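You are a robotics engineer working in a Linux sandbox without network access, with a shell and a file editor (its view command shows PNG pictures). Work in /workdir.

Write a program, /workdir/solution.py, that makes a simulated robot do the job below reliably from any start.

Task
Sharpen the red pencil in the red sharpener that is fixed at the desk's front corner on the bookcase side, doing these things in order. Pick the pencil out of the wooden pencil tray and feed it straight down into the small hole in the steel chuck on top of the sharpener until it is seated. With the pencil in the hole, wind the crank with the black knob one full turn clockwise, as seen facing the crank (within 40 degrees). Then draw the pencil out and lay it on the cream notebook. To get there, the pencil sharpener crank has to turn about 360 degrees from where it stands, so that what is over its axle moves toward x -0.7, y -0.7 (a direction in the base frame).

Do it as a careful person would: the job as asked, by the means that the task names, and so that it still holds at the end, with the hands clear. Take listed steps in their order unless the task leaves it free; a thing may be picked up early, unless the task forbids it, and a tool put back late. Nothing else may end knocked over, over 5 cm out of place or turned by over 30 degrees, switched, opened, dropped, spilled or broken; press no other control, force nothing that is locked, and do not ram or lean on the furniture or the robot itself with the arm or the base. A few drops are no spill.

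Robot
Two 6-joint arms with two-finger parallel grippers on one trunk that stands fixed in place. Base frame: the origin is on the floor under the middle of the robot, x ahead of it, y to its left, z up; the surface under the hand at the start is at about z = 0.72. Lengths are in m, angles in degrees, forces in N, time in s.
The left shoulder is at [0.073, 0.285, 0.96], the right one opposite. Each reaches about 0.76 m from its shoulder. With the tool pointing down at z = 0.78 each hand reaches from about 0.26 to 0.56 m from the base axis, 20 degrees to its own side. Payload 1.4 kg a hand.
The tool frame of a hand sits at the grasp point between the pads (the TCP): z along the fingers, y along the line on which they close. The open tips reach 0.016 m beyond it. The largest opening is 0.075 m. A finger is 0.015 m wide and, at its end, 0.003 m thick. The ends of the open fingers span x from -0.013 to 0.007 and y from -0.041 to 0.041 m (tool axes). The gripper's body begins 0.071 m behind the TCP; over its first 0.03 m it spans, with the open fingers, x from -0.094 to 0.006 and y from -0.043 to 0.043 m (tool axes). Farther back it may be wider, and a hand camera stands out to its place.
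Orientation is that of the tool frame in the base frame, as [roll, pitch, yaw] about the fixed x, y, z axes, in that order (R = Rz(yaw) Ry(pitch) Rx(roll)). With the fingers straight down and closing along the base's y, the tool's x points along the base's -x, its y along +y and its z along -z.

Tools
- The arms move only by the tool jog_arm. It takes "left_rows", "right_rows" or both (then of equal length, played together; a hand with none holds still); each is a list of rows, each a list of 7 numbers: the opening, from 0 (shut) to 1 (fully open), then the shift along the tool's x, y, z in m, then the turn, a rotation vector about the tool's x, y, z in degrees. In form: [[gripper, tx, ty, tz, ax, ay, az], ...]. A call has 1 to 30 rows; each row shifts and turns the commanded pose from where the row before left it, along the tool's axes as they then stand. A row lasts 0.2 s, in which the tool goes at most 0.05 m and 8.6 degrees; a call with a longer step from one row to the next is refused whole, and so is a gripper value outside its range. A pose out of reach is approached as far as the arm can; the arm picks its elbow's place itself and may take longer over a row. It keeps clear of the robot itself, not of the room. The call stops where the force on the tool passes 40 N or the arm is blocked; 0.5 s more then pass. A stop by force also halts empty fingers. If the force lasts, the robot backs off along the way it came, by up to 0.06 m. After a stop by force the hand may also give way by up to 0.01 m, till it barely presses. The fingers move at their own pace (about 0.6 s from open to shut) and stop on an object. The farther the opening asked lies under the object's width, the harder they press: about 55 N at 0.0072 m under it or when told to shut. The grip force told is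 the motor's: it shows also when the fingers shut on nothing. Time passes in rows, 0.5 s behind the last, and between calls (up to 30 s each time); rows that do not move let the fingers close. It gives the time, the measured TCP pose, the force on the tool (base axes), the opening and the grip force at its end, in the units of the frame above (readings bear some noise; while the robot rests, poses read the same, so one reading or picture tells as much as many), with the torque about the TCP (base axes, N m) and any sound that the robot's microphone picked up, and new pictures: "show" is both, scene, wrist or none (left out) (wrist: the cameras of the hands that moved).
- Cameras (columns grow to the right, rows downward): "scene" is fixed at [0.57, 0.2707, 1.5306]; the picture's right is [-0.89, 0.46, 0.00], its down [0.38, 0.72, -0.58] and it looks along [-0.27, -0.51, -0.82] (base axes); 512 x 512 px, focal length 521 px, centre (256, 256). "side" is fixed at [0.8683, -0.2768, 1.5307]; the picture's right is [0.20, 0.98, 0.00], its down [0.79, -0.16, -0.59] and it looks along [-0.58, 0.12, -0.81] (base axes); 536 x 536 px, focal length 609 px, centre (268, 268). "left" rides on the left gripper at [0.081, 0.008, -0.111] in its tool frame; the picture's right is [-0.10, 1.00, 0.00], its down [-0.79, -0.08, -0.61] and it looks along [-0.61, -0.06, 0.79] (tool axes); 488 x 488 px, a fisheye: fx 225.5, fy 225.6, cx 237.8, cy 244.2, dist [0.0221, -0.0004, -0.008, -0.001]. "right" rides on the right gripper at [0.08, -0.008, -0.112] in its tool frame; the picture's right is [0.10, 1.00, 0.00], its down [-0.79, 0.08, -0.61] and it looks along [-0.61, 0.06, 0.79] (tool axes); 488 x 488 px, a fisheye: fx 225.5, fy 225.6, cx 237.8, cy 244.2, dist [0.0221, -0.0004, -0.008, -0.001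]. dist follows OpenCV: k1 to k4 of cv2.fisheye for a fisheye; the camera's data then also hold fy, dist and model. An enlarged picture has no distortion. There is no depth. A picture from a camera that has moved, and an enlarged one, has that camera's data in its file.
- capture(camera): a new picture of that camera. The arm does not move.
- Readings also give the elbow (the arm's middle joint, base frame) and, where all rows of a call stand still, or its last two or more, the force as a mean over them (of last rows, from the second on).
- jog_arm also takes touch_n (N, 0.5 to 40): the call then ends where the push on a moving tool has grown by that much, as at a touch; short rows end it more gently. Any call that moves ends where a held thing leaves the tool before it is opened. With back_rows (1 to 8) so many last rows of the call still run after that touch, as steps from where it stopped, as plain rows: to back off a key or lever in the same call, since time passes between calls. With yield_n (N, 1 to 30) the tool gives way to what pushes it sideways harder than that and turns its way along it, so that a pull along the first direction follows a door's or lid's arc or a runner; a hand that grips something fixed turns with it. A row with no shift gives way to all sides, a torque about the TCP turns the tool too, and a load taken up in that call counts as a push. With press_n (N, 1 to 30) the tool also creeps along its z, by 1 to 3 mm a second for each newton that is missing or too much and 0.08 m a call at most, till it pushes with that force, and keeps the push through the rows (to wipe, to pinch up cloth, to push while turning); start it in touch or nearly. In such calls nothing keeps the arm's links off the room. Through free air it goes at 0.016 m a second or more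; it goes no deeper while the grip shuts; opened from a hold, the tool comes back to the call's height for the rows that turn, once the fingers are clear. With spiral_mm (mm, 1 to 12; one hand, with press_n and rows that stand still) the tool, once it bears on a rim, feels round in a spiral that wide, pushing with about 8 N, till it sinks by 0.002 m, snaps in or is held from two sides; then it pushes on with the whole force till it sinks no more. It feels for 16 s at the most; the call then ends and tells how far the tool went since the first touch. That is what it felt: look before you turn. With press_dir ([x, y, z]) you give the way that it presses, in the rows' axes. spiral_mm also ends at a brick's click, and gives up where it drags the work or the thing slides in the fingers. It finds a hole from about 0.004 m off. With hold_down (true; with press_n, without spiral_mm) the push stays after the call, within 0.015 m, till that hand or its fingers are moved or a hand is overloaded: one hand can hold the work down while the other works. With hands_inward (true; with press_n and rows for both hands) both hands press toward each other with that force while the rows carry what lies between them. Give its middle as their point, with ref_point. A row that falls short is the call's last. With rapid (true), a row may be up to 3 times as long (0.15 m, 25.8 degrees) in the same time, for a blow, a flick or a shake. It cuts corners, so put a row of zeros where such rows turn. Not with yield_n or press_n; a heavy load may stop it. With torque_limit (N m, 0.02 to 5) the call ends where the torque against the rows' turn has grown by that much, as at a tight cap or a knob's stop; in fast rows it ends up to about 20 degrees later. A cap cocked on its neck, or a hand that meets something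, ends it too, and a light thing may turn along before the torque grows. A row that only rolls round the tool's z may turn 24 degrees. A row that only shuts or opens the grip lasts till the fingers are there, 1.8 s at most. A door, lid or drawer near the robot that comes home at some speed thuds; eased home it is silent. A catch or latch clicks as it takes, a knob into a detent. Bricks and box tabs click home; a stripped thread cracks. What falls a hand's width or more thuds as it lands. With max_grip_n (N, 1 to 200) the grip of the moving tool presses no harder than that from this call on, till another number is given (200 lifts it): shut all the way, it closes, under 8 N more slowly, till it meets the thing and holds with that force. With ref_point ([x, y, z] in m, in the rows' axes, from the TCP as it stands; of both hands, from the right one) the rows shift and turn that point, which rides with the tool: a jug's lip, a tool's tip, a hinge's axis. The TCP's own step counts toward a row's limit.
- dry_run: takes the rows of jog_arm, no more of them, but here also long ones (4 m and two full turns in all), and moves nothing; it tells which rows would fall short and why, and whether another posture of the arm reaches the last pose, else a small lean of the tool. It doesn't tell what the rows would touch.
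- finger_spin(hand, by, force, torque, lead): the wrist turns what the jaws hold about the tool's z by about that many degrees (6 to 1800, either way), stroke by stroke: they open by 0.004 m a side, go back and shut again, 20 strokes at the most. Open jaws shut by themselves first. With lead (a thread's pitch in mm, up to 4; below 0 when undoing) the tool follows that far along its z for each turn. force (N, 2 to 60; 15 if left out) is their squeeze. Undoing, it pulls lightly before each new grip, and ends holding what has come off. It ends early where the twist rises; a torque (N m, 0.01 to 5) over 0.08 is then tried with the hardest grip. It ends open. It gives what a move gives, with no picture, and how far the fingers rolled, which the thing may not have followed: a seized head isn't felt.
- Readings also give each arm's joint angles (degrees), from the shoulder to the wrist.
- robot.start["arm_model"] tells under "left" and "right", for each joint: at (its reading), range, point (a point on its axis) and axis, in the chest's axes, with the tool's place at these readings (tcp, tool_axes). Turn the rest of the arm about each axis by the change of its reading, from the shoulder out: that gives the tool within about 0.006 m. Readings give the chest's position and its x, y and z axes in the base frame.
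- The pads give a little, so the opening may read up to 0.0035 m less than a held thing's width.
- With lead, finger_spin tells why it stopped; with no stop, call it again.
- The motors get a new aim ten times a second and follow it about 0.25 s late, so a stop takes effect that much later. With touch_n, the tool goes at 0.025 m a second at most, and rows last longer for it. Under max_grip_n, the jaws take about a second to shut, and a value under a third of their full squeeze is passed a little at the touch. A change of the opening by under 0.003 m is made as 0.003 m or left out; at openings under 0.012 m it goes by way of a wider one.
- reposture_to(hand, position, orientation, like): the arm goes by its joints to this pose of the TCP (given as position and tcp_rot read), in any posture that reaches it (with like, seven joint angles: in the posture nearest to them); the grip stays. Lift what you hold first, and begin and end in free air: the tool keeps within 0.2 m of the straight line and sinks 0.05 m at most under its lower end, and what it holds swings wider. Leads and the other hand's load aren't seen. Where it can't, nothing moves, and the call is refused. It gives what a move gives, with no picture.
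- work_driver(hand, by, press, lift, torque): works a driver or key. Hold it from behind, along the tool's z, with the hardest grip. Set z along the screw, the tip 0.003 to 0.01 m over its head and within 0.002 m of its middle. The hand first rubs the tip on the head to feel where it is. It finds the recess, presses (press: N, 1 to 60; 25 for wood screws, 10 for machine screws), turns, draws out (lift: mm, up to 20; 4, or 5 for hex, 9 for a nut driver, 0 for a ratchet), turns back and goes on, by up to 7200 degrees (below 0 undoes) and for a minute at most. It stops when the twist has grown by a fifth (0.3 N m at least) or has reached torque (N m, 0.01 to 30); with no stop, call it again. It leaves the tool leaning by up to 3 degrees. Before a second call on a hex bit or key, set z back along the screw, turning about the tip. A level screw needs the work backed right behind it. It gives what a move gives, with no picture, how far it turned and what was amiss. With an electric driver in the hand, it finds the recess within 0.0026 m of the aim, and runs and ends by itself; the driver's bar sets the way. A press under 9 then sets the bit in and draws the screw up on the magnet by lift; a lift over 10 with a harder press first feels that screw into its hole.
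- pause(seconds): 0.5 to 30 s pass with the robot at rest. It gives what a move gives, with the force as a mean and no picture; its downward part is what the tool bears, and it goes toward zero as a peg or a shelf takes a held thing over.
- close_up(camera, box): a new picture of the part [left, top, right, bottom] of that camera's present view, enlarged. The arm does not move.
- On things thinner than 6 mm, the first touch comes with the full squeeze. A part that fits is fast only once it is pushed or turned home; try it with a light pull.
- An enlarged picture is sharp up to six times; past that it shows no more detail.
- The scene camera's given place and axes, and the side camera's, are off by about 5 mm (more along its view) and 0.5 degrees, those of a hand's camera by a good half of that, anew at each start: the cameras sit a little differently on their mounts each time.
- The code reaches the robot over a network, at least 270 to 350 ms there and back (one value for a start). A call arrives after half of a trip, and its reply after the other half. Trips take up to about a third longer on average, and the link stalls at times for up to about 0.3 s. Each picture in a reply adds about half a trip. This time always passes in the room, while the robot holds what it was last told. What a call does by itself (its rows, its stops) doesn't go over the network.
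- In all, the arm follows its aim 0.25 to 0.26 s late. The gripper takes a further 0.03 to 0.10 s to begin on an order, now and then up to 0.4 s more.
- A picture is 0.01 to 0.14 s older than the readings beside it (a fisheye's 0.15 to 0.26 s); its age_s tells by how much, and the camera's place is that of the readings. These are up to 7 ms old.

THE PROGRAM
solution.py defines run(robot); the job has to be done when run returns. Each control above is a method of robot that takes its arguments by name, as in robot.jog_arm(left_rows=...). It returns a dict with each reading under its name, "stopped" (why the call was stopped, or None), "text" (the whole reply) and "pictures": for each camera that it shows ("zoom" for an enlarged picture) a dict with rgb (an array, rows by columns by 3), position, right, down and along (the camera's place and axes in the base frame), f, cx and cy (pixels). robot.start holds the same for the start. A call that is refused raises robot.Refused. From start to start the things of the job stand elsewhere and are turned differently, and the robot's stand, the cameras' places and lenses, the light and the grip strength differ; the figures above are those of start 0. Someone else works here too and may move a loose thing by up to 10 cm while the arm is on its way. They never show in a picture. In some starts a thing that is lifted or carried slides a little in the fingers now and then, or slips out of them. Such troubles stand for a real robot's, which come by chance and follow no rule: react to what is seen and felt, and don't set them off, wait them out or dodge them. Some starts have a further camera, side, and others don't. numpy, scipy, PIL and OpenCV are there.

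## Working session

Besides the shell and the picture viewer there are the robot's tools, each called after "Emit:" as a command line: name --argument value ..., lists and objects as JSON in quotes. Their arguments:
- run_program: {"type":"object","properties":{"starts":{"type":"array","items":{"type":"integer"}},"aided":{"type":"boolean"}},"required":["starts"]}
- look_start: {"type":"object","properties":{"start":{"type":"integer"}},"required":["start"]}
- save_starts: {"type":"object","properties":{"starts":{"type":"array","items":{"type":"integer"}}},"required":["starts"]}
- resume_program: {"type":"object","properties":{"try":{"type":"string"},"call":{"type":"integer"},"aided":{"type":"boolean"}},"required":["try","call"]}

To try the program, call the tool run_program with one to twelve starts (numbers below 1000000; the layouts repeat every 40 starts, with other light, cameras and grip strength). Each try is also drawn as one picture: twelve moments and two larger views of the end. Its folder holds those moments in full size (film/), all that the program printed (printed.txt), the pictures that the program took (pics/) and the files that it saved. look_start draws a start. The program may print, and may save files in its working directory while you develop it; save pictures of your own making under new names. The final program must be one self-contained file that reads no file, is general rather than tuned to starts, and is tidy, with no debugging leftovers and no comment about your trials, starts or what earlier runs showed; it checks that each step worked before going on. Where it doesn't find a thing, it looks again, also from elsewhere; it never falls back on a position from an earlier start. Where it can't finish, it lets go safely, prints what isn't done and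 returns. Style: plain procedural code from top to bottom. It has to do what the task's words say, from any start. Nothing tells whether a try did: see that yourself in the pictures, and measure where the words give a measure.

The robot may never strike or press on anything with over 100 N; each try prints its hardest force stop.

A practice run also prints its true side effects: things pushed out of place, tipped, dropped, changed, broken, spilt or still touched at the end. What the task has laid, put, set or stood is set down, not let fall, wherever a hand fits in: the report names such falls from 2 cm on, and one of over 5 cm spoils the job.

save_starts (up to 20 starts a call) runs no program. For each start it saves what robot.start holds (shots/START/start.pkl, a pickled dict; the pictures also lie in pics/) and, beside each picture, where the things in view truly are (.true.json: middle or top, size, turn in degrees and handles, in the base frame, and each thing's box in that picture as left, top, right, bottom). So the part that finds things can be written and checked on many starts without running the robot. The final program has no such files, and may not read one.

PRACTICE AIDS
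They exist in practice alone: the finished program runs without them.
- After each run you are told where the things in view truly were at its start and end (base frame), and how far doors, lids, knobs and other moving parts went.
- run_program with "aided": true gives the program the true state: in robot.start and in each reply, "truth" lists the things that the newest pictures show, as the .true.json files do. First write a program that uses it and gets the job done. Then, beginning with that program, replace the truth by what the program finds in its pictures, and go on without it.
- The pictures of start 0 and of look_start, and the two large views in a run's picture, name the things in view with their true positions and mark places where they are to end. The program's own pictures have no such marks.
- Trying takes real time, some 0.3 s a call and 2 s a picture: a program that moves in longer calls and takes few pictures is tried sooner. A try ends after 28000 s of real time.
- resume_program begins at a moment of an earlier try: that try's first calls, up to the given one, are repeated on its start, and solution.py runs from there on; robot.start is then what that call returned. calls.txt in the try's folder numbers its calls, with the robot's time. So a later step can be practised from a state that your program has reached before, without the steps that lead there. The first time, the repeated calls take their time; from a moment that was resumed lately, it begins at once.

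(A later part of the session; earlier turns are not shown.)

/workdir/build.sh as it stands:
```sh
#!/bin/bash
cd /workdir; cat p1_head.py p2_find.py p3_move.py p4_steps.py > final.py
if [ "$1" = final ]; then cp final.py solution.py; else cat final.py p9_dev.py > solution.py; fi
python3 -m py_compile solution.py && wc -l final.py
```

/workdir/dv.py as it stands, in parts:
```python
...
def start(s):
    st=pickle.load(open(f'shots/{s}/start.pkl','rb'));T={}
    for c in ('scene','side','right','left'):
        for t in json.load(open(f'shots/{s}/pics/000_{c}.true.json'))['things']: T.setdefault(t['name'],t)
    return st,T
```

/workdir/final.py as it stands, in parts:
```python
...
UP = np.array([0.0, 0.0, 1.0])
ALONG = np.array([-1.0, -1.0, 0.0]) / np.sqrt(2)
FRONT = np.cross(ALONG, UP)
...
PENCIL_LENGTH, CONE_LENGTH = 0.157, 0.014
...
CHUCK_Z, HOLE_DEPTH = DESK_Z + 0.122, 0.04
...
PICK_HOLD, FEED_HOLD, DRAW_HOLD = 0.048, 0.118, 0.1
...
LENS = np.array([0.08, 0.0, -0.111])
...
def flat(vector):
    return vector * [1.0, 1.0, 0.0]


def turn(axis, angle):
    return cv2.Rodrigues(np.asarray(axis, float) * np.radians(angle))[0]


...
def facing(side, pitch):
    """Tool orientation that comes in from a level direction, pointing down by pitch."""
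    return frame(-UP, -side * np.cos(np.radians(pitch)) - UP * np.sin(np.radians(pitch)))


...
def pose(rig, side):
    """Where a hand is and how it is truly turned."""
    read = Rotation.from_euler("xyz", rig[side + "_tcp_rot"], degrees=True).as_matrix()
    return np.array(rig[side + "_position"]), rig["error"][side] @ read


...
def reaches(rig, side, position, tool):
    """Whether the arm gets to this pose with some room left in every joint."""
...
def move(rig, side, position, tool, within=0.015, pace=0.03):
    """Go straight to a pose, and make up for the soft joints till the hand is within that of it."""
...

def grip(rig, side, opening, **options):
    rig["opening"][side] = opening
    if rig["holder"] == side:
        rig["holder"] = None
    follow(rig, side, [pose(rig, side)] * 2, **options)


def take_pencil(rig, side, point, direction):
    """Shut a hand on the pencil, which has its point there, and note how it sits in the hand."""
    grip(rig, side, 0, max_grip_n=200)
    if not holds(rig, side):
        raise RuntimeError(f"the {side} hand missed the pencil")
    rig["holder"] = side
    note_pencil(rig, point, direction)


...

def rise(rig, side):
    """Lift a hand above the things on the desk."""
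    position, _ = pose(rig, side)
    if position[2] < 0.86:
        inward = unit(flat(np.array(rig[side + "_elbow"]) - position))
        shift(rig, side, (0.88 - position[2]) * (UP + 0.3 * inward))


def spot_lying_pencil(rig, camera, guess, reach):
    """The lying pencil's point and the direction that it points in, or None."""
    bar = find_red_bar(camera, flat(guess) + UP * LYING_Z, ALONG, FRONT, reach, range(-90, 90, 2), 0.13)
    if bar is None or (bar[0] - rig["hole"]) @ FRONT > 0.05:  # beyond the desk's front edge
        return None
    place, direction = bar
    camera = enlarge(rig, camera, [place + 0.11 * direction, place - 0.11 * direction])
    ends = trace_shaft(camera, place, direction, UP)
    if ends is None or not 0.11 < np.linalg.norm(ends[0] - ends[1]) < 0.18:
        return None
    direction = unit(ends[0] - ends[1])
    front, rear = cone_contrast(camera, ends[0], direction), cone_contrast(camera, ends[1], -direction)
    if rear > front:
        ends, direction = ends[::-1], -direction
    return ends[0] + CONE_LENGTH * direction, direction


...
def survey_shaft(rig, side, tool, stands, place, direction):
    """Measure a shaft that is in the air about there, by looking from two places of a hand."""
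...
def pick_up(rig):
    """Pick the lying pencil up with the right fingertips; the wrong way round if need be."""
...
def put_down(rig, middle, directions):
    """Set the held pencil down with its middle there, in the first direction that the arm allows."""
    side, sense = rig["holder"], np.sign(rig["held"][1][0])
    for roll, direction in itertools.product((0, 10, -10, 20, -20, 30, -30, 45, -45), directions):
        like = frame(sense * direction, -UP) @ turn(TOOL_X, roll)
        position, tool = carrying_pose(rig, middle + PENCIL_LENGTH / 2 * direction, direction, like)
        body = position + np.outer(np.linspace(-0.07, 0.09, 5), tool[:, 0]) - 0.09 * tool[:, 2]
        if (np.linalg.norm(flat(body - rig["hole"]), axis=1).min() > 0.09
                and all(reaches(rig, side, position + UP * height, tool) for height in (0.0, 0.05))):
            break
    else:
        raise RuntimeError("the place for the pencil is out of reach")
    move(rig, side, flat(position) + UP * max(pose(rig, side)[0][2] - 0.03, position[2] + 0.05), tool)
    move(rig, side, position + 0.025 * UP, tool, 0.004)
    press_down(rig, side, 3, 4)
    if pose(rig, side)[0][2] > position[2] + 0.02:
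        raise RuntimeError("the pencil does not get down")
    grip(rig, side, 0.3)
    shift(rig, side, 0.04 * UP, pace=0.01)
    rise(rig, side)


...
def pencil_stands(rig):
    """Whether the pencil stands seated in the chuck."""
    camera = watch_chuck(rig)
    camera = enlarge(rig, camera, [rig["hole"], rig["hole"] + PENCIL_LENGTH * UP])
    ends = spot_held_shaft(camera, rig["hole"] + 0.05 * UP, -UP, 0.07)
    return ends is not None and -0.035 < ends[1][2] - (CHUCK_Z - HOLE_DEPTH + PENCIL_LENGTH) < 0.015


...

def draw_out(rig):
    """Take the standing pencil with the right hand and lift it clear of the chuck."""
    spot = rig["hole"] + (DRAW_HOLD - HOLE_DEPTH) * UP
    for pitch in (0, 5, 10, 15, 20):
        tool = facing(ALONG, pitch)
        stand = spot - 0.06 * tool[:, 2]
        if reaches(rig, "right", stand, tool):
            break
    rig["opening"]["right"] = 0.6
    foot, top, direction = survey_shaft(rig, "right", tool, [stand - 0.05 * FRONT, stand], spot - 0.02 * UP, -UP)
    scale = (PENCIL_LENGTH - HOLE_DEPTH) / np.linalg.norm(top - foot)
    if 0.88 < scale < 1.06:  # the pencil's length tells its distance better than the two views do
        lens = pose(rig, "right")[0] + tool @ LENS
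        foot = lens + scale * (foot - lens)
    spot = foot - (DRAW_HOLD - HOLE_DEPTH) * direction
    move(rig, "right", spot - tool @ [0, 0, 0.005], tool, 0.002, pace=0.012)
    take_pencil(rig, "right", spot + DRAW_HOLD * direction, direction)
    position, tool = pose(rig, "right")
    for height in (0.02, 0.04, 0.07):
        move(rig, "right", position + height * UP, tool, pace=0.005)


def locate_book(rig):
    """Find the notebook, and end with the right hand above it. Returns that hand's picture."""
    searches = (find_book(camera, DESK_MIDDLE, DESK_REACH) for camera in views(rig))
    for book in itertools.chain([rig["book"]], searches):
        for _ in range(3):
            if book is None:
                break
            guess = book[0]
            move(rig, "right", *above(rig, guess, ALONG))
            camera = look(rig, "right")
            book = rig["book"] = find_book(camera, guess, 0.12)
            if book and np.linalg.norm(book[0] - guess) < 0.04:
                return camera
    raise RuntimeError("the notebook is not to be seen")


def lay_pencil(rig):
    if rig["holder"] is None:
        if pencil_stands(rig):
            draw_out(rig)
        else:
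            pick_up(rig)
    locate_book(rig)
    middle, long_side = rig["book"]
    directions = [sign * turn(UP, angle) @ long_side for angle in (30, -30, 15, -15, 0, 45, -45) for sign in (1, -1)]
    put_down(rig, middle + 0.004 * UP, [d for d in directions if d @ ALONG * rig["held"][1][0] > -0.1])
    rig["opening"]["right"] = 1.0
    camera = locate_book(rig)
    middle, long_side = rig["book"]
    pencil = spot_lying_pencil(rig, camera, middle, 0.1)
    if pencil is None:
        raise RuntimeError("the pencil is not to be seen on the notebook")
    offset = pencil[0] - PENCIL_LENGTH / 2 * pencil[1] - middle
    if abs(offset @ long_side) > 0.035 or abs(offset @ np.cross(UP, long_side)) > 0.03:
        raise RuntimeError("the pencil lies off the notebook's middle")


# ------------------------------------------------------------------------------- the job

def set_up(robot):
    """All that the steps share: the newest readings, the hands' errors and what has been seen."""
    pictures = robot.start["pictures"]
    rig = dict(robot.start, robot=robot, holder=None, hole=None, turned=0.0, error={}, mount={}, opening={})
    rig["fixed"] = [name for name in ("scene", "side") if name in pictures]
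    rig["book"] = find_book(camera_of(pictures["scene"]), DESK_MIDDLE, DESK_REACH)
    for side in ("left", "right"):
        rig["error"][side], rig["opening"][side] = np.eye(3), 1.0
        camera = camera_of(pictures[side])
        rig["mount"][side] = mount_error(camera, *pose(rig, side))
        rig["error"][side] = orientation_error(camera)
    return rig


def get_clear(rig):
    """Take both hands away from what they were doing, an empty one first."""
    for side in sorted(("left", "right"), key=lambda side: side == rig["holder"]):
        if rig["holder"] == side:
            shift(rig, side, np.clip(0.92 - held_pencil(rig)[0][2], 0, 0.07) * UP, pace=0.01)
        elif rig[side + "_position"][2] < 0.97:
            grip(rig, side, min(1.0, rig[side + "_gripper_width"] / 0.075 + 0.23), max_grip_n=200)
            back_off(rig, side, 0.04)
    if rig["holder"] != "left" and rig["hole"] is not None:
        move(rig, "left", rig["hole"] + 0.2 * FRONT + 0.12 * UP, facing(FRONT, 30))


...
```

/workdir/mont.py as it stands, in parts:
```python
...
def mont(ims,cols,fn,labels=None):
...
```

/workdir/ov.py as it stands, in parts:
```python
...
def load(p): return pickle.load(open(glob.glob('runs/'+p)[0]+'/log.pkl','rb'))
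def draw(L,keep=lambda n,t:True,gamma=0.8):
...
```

```bash
cd /workdir && awk '$1>235 && $1<285 || /Trouble/' runs/022_start17/printed.txt | grep -v "find_red_bar\|cone_c\| look \|trace_sh" | cut -c1-170; echo; awk '$1>175 && $1<238' runs/022_start20/printed.txt | grep -v " look " | cut -c1-170; python3 -c "
import pickle;st=pickle.load(open('shots/0/start.pkl','rb'));print(st['arm_model']['right'])"; grep -h "cross_sightings" runs/022*/printed.txt | awk '$1>200' | python3 -c "
import sys,re,numpy as np
for l in sys.stdin:
    v=[eval(x) for x in re.findall(r'\[.*?\]',l)];print(np.linalg.norm(np.subtract(v[0],v[1])).round(4),v[2])"
```

```text
 235.1    move left [0.4574,0.118,0.856] err [3.8 1.6 4.3] 0.4deg n 1 F [6.6, -0.4, -2.9] w 0.0749 q [ 17  17 134 -27  67 -16] 
 235.1    find_knob left [0.5076,0.0693,0.776] score 0.98 | centre=[0.52, 0.067, 0.782] now=368.8 handles=[[0.504, 0.069, 0.781]]
 235.1    spot_knob (16.87 [0.5079,0.069,0.7754]) 368.8
 237.4  move right [0.5424,-0.043,0.993] err [-0.1  1.4 -1.7] 0.2deg n 1 F [-7.1, -2.5, -3.4] w 0.0749 q [ 23  41  53  51  65 -32] 
 237.4  find_hole right [0.5918,0.0396,0.842] score 0.42 | top=[0.587, 0.035, 0.802] yaw=-135.0
 237.4  pencil_stands True 
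 237.4  > draw_out
 242.7    move right [0.5847,-0.0382,0.902] err [-0.1 -0.8 -1.4] 0.2deg n 2 F [-0.2, -0.1, 2.8] w 0.045 q [ 19  46 111 -67  62   0] 
 246.2    move right [0.5494,-0.0029,0.902] err [ 0.8 -1.2  0.4] 0.3deg n 2 F [3.1, 2.4, -3.2] w 0.045 q [ 26  42 118 -70  71  -2] 
 246.2    cross_sightings ([0.5963,0.0412,0.8488] [0.5993,0.0385,0.9684] [-0.025,0.0225,-0.9994]) 
 250.5    move right [0.5916,0.0337,0.9082] err [ 0.1 -0.3 -1.9] 0.3deg n 2 F [-4.6, -3.3, 1.5] w 0.045 q [ 28  49 101 -60  72  -2] 
 252.0    grip right 0 0.0068 56.8 [-4.4, -2.5, 1.4]
 252.0    take_pencil None held ([0.5926,0.0394,0.8083] [-0.025,0.0225,-0.9994]) in tool ([0.0969,0.0021,0.0054] [0.9994,0.0349,0.0066]) | centre=[0.589, 0.036, 0.881] ya
 255.4    move right [0.5908,0.0348,0.9252] err [ 0.7 -0.2  0.5] 0.1deg n 3 F [3.2, 1.5, -4.3] w 0.0068 q [ 28  46 101 -56  72  -2] 
 257.1    move right [0.5908,0.0348,0.9452] err [-0.3 -0.3 -0.2] 0.1deg n 1 F [0.1, -0.2, -3.0] w 0.0068 q [ 28  43 101 -53  72  -2] 
 259.4    move right [0.5908,0.0348,0.9752] err [ 0.3 -0.1 -0.2] 0.3deg n 1 F [-1.0, -1.3, -3.0] w 0.0068 q [ 28  39 100 -48  72  -2] 
 259.4  > locate_book
 262.7    move right [0.5115,-0.1765,0.89] err [ 1.3  3.  12.4] 1.4deg n 1 F [0.2, 1.0, -0.7] w 0.0068 q [ 17  46  57  66  86 -28] 
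 262.7    find_book right ([0.5434,-0.1574,0.732] [-0.7071,-0.7071,0.]) score 0.90 | centre=[0.54, -0.157, 0.726] yaw=129.0 tilt=0 foot_top_z=[0.72, 0.732]
 262.7  > put_down
 265.7    !! None right hand out of reach, approached as far as the arm can: row 7 (row 7: joint 4 at its end (1 is at the shoulder); short by 0.005 m and 3.0 degrees)
 266.7    !! None right hand out of reach, approached as far as the arm can: row 1 (row 1: joint 4 at its end (1 is at the shoulder); short by 0.005 m and 2.0 degrees)
 267.8    !! None right hand out of reach, approached as far as the arm can: row 1 (row 1: joint 4 at its end (1 is at the shoulder); short by 0.004 m and 2.0 degrees)
 268.9    !! None right hand out of reach, approached as far as the arm can: row 1 (row 1: joint 4 at its end (1 is at the shoulder); short by 0.009 m and 5.0 degrees)
Trouble with laying the pencil on the notebook: the right hand does not get to its place.
 268.9  > get_clear
 269.9    grip left 1.0 0.0749 0.0 [1.5, 0.0, -0.9]
 271.4    move left [0.4352,0.1438,0.88] err [ 3.3 -2.7  2.9] 0.9deg n 6 F [2.9, -1.2, 0.2] w 0.0749 q [ 15   8 139 -23  65 -17] 
 272.7    !! None right hand out of reach, approached as far as the arm can: row 2 (row 2: joint 4 at its end (1 is at the shoulder); short by 0.011 m and 0.0 degrees)
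 273.9    !! None right hand out of reach, approached as far as the arm can: row 2 (row 2: joint 4 at its end (1 is at the shoulder); short by 0.01 m and 0.0 degrees)
Trouble with getting clear: the right hand does not get to its place.
 273.9  > locate_book
 276.2    move right [0.5221,-0.1786,0.89] err [1.7 0.6 4.6] 1.3deg n 3 F [11.0, 3.8, 2.1] w 0.0068 q [ 16  53  46  73  85 -32] 
 276.2    find_book right ([0.5457,-0.1556,0.732] [-0.7986,-0.6018,0.]) score 0.90 | centre=[0.54, -0.157, 0.726] yaw=129.0 tilt=0 foot_top_z=[0.72, 0.732]
 276.2  > put_down
 278.6    move right [0.551,-0.1378,0.8646] err [ 1.3 -1.8 10.7] 2.0deg n 1 F [-0.5, -1.0, 0.9] w 0.0068 q [ 24  70  18  83  96 -47] 
 283.4    move right [0.551,-0.1378,0.7654] err [-0.4 -0.2 -1.1] 0.3deg n 4 F [6.2, 2.3, -2.4] w 0.0068 q [ 24  71  43  60  96 -48] 

 175.6      move left [0.4441,0.1561,0.8077] err [-1.3 -3.  -6.8] 1.3deg n 27 F [1.1, -2.8, -2.7] w 0.0597 q [  15   41  153  -76   61 -104] 
 179.2    move left [0.4384,0.1637,0.856] err [-1.6 -0.1  1.2] 0.8deg n 1 F [0.1, 0.3, -1.2] w 0.0748 q [  9  13 143 -32  57 -21] 
 179.2    find_knob left [0.4886,0.1149,0.788] score 0.99 | centre=[0.485, 0.102, 0.786] now=180.6 handles=[[0.483, 0.118, 0.786]]
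 182.1    move left [0.3889,0.1142,0.856] err [1.  1.5 3.3] 0.5deg n 1 F [3.9, -0.4, -1.6] w 0.0748 q [ 21   7 152 -38  67 -13] 
 182.1    find_knob left [0.4886,0.1149,0.788] score 0.99 | centre=[0.485, 0.102, 0.786] now=180.6 handles=[[0.483, 0.118, 0.786]]
 182.1    spot_knob (-176.8 [0.4886,0.1149,0.788]) 180.6
 182.1    > stroke
 187.2      move left [0.4466,0.1541,0.8133] err [ 0.2 -1.4  2.8] 0.8deg n 1 F [-1.4, -1.0, 3.6] w 0.0489 q [  1  39 140 -58  49  66] 
 190.4      move left [0.485,0.1157,0.788] err [ 0.2 -0.5 -0.3] 0.3deg n 2 F [-2.0, 0.2, 1.7] w 0.0489 q [  7  49 128 -57  54  70] 
 192.7      grip left 0 0.0316 12.4 [-1.2, 1.1, 0.3]
 227.9      !! None left hand out of reach, approached as far as the arm can: row 1 (row 1: the arm can't take that pose from this posture; short by 0.0 m and 4.0 degrees
 227.9      grip left 0.8 0.0594 0.1 [-0.7, 0.4, -1.3]
 229.4      !! None left hand out of reach, approached as far as the arm can: row 3 (row 3: joint 4 at its end (1 is at the shoulder); short by 0.017 m and 1.0 degrees)
 230.9      move left [0.3995,0.1058,0.8125] err [ 3.8 -3.1  6.3] 0.4deg n 28 F [-0.5, -1.1, -4.9] w 0.0594 q [ 28  41 159 -87  70 -96] 
 234.4    move left [0.4384,0.1637,0.856] err [-4.2  2.  -4.6] 0.7deg n 1 F [-0.1, -1.5, -2.6] w 0.0745 q [  8  14 144 -34  57 -21] 
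 234.4    find_knob left [0.4362,0.0626,0.79] score 0.99 | centre=[0.449, 0.067, 0.787] now=357.2 handles=[[0.434, 0.069, 0.788]]
 237.5    move left [0.3889,0.1142,0.856] err [2.4 2.  4.5] 0.5deg n 1 F [4.4, 0.4, -2.1] w 0.0745 q [ 21   7 151 -37  67 -13] 
 237.5    find_knob left [0.4369,0.0633,0.79] score 0.99 | centre=[0.449, 0.067, 0.787] now=357.2 handles=[[0.434, 0.069, 0.788]]
 237.5    spot_knob (-3.155 [0.4349,0.0656,0.7908]) 357.2
{'at': [-50.14, 2.94, 0.0, 99.03, 77.82, 90.45, -49.95], 'range': [[-148.0, 173.0], [-88.0, 118.0], [0.0, 0.0], [2.0, 175.0], [-88.0, 88.0], [2.0, 178.0], [-118.0, 118.0]], 'point': [[0.06, -0.3, -0.0409], [0.0728, -0.3153, 0.0], [0.0728, -0.3153, 0.0], [0.0815, -0.3257, 0.2637], [0.2431, -0.5193, 0.2715], [0.2686, -0.5498, 0.1977], [0.2431, -0.5198, 0.1622]], 'axis': [[0.0, 0.0, 1.0], [0.7676, 0.6409, 0.0], [0.0, 0.0, 0.0], [0.7676, 0.6409, 0.0], [0.7676, 0.6409, 0.0], [-0.6409, 0.7676, -0.0037], [-0.0037, -0.0079, -1.0]], 'slides': [False, False, False, False, False, False, False], 'tcp': [0.1987, -0.5207, 0.0314], 'tool_axes': [[-1.0, 0.0034, 0.0037], [0.0033, 1.0, -0.008], [-0.0037, -0.0079, -1.0]]}
0.1197 [-0.025, 0.0225, -0.9994]
0.0924 [0.0221, 0.0151, -0.9996]
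0.0909 [-0.0322, 0.0684, -0.9971]
0.0767 [0.1238, 0.0122, -0.9922]
0.1209 [0.0493, -0.0327, -0.9982]
0.1201 [-0.0129, 0.0041, -0.9999]
```

```bash
cd /workdir && python3 - <<'E'
import ov,mont,numpy as np
v=[]
for s,t0,t1 in((17,240,250),(19,240,252),(20,240,252),(21,224,233),(22,222,231),(23,222,232)):
    v+=[(a,f'{s} {b}') for a,b in ov.draw(ov.load(f'022_start{s}'),lambda n,t:t0<=t<=t1 and n=='trace_shaft')][-2:]
mont.mont([a for a,b in v],4,'v/a.png',[b for a,b in v])
E
```

```text
(no output)
```

View /workdir/v/a.png

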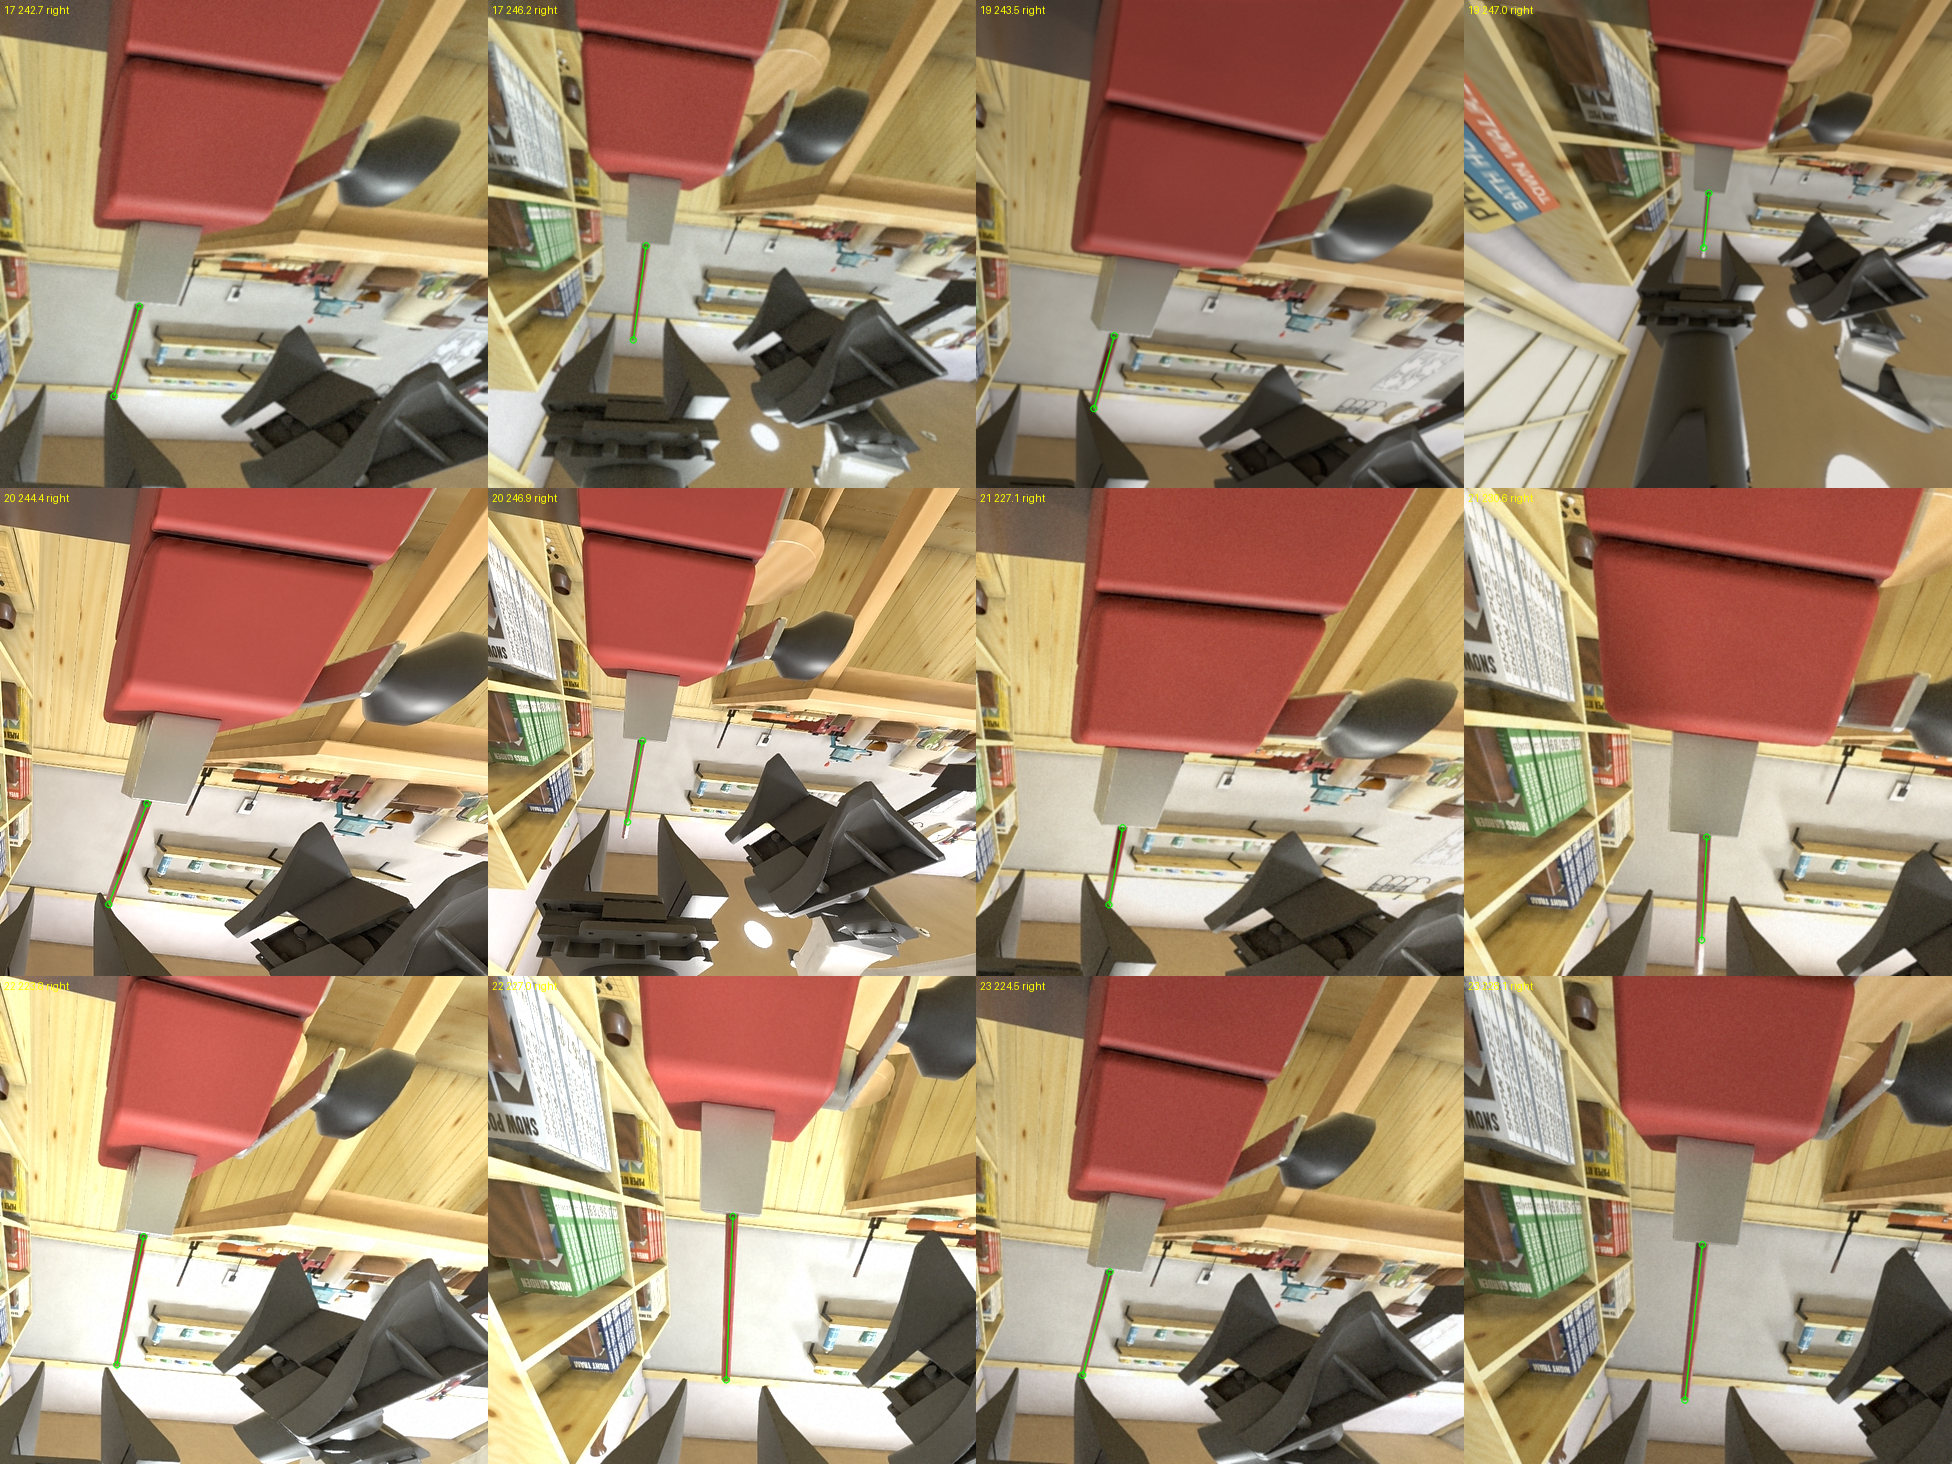

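```bash
cd /workdir && python3 - <<'E'
s=open('p4_steps.py').read()
a=s.index('def draw_out(');b=s.index('def locate_book(')
s=s[:a]+'''def draw_out(rig):
    """Take the standing pencil with the right hand and lift it clear of the chuck."""
    spot = rig["hole"] + (DRAW_HOLD - HOLE_DEPTH) * UP
    for pitch in (0, 5, 10, 15, 20):
        tool = facing(ALONG, pitch)
        stands = [spot - 0.06 * tool[:, 2] + aside * FRONT for aside in (-0.03, 0.025)]
        if all(reaches(rig, "right", stand, tool) for stand in stands):
            break
    rig["opening"]["right"] = 1.0
    foot, top, direction = survey_shaft(rig, "right", tool, stands, spot - 0.02 * UP, -UP)
    spot = foot - (DRAW_HOLD - HOLE_DEPTH) * direction
    scale = (PENCIL_LENGTH - HOLE_DEPTH) / np.linalg.norm(top - foot)
    if 0.88 < scale < 1.06:  # the pencil's length tells its distance better than the two views do
        lens = np.mean(stands, axis=0) + tool @ LENS
        spot = lens + scale * (spot - lens)
    move(rig, "right", spot - 0.005 * tool[:, 2], tool, 0.002, pace=0.012)
    take_pencil(rig, "right", spot - DRAW_HOLD * UP, -UP)
    position, tool = pose(rig, "right")
    for height in (0.02, 0.04, 0.07):
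        move(rig, "right", position + height * UP, tool, pace=0.005)


'''+s[b:]
a=s.index('def lay_pencil(');b=s.index('# ------------------------------------------------------------------------------- the job')
s=s[:a]+'''def lies_on_book(rig):
    """Whether the pencil lies about in the middle of the notebook."""
    rig["opening"]["right"] = 1.0
    camera = locate_book(rig)
    middle, long_side = rig["book"]
    pencil = spot_lying_pencil(rig, camera, middle, 0.1)
    if pencil is None:
        return False
    offset = pencil[0] - PENCIL_LENGTH / 2 * pencil[1] - middle
    return abs(offset @ long_side) < 0.035 and abs(offset @ np.cross(UP, long_side)) < 0.03


def lay_pencil(rig):
    if rig["holder"] is None:
        if rig["set down"] and lies_on_book(rig):
            return
        stand_back(rig)
        if pencil_stands(rig):
            draw_out(rig)
        else:
            pick_up(rig)
    locate_book(rig)
    middle, long_side = rig["book"]
    directions = [sign * turn(UP, angle) @ long_side
                  for angle in (30, -30, 15, -15, 0, 45, -45) for sign in (1, -1)]
    put_down(rig, middle + 0.004 * UP, [d for d in directions if d @ ALONG * rig["held"][1][0] > -0.1])
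    if not lies_on_book(rig):
        raise RuntimeError("the pencil does not lie on the notebook")


'''+s[b:]
s=s.replace('''for height in (0.0, 0.05))):''','''for height in (0.0, 0.07))):''')
s=s.replace('''    move(rig, side, flat(position) + UP * max(pose(rig, side)[0][2] - 0.03, position[2] + 0.05), tool)
''','''    move(rig, side, position + 0.07 * UP, tool)
''')
s=s.replace('''    grip(rig, side, 0.3)
''','''    grip(rig, side, 0.3)
    rig["set down"] = True
''')
s=s.replace('''        move(rig, "left", rig["hole"] + 0.2 * FRONT + 0.12 * UP, facing(FRONT, 30))
''','''        stand_back(rig)
''')
s=s.replace('''    rig["fixed"] = [''','''    rig["set down"] = False
    rig["fixed"] = [''')
open('p4_steps.py','w').write(s)
s=open('p3_move.py').read()
s=s.replace('''    rig["holder"] = side
    note''','''    rig["holder"], rig["set down"] = side, False
    note''')
a=s.index('def rise(');b=s.index('def spot_lying_pencil(')
rise=s[a:b];s=s[:a]+s[b:]
s=s.replace('def grip(rig',rise+'''def stand_back(rig):
    """Take the left hand out of the right one's way, to a place in front of the desk."""
    move(rig, "left", rig["hole"] + 0.2 * FRONT + 0.12 * UP, facing(FRONT, 30))


def grip(rig''')
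open('p3_move.py','w').write(s)
E
./build.sh; sed -n '/^def put_down/,/^# ----/p' final.py
```

```text
1025 final.py
def put_down(rig, middle, directions):
    """Set the held pencil down with its middle there, in the first direction that the arm allows."""
    side, sense = rig["holder"], np.sign(rig["held"][1][0])
    for roll, direction in itertools.product((0, 10, -10, 20, -20, 30, -30, 45, -45), directions):
        like = frame(sense * direction, -UP) @ turn(TOOL_X, roll)
        position, tool = carrying_pose(rig, middle + PENCIL_LENGTH / 2 * direction, direction, like)
        body = position + np.outer(np.linspace(-0.07, 0.09, 5), tool[:, 0]) - 0.09 * tool[:, 2]
        if (np.linalg.norm(flat(body - rig["hole"]), axis=1).min() > 0.09
                and all(reaches(rig, side, position + UP * height, tool) for height in (0.0, 0.07))):
            break
    else:
        raise RuntimeError("the place for the pencil is out of reach")
    move(rig, side, position + 0.07 * UP, tool)
    move(rig, side, position + 0.025 * UP, tool, 0.004)
    press_down(rig, side, 3, 4)
    if pose(rig, side)[0][2] > position[2] + 0.02:
        raise RuntimeError("the pencil does not get down")
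    grip(rig, side, 0.3)
    rig["set down"] = True
    shift(rig, side, 0.04 * UP, pace=0.01)
    rise(rig, side)


def put_aside(rig):
    """Set the held pencil down beside the sharpener, pointing away from it as far as can be."""
    middle = flat(rig["hole"]) + 0.2 * ALONG - 0.03 * FRONT + UP * (BOOK_Z + 0.004)
    put_down(rig, middle, [turn(UP, angle) @ ALONG for angle in sorted(range(-180, 180, 30), key=abs)])


# ------------------------------------------------------------------------------- feeding
```

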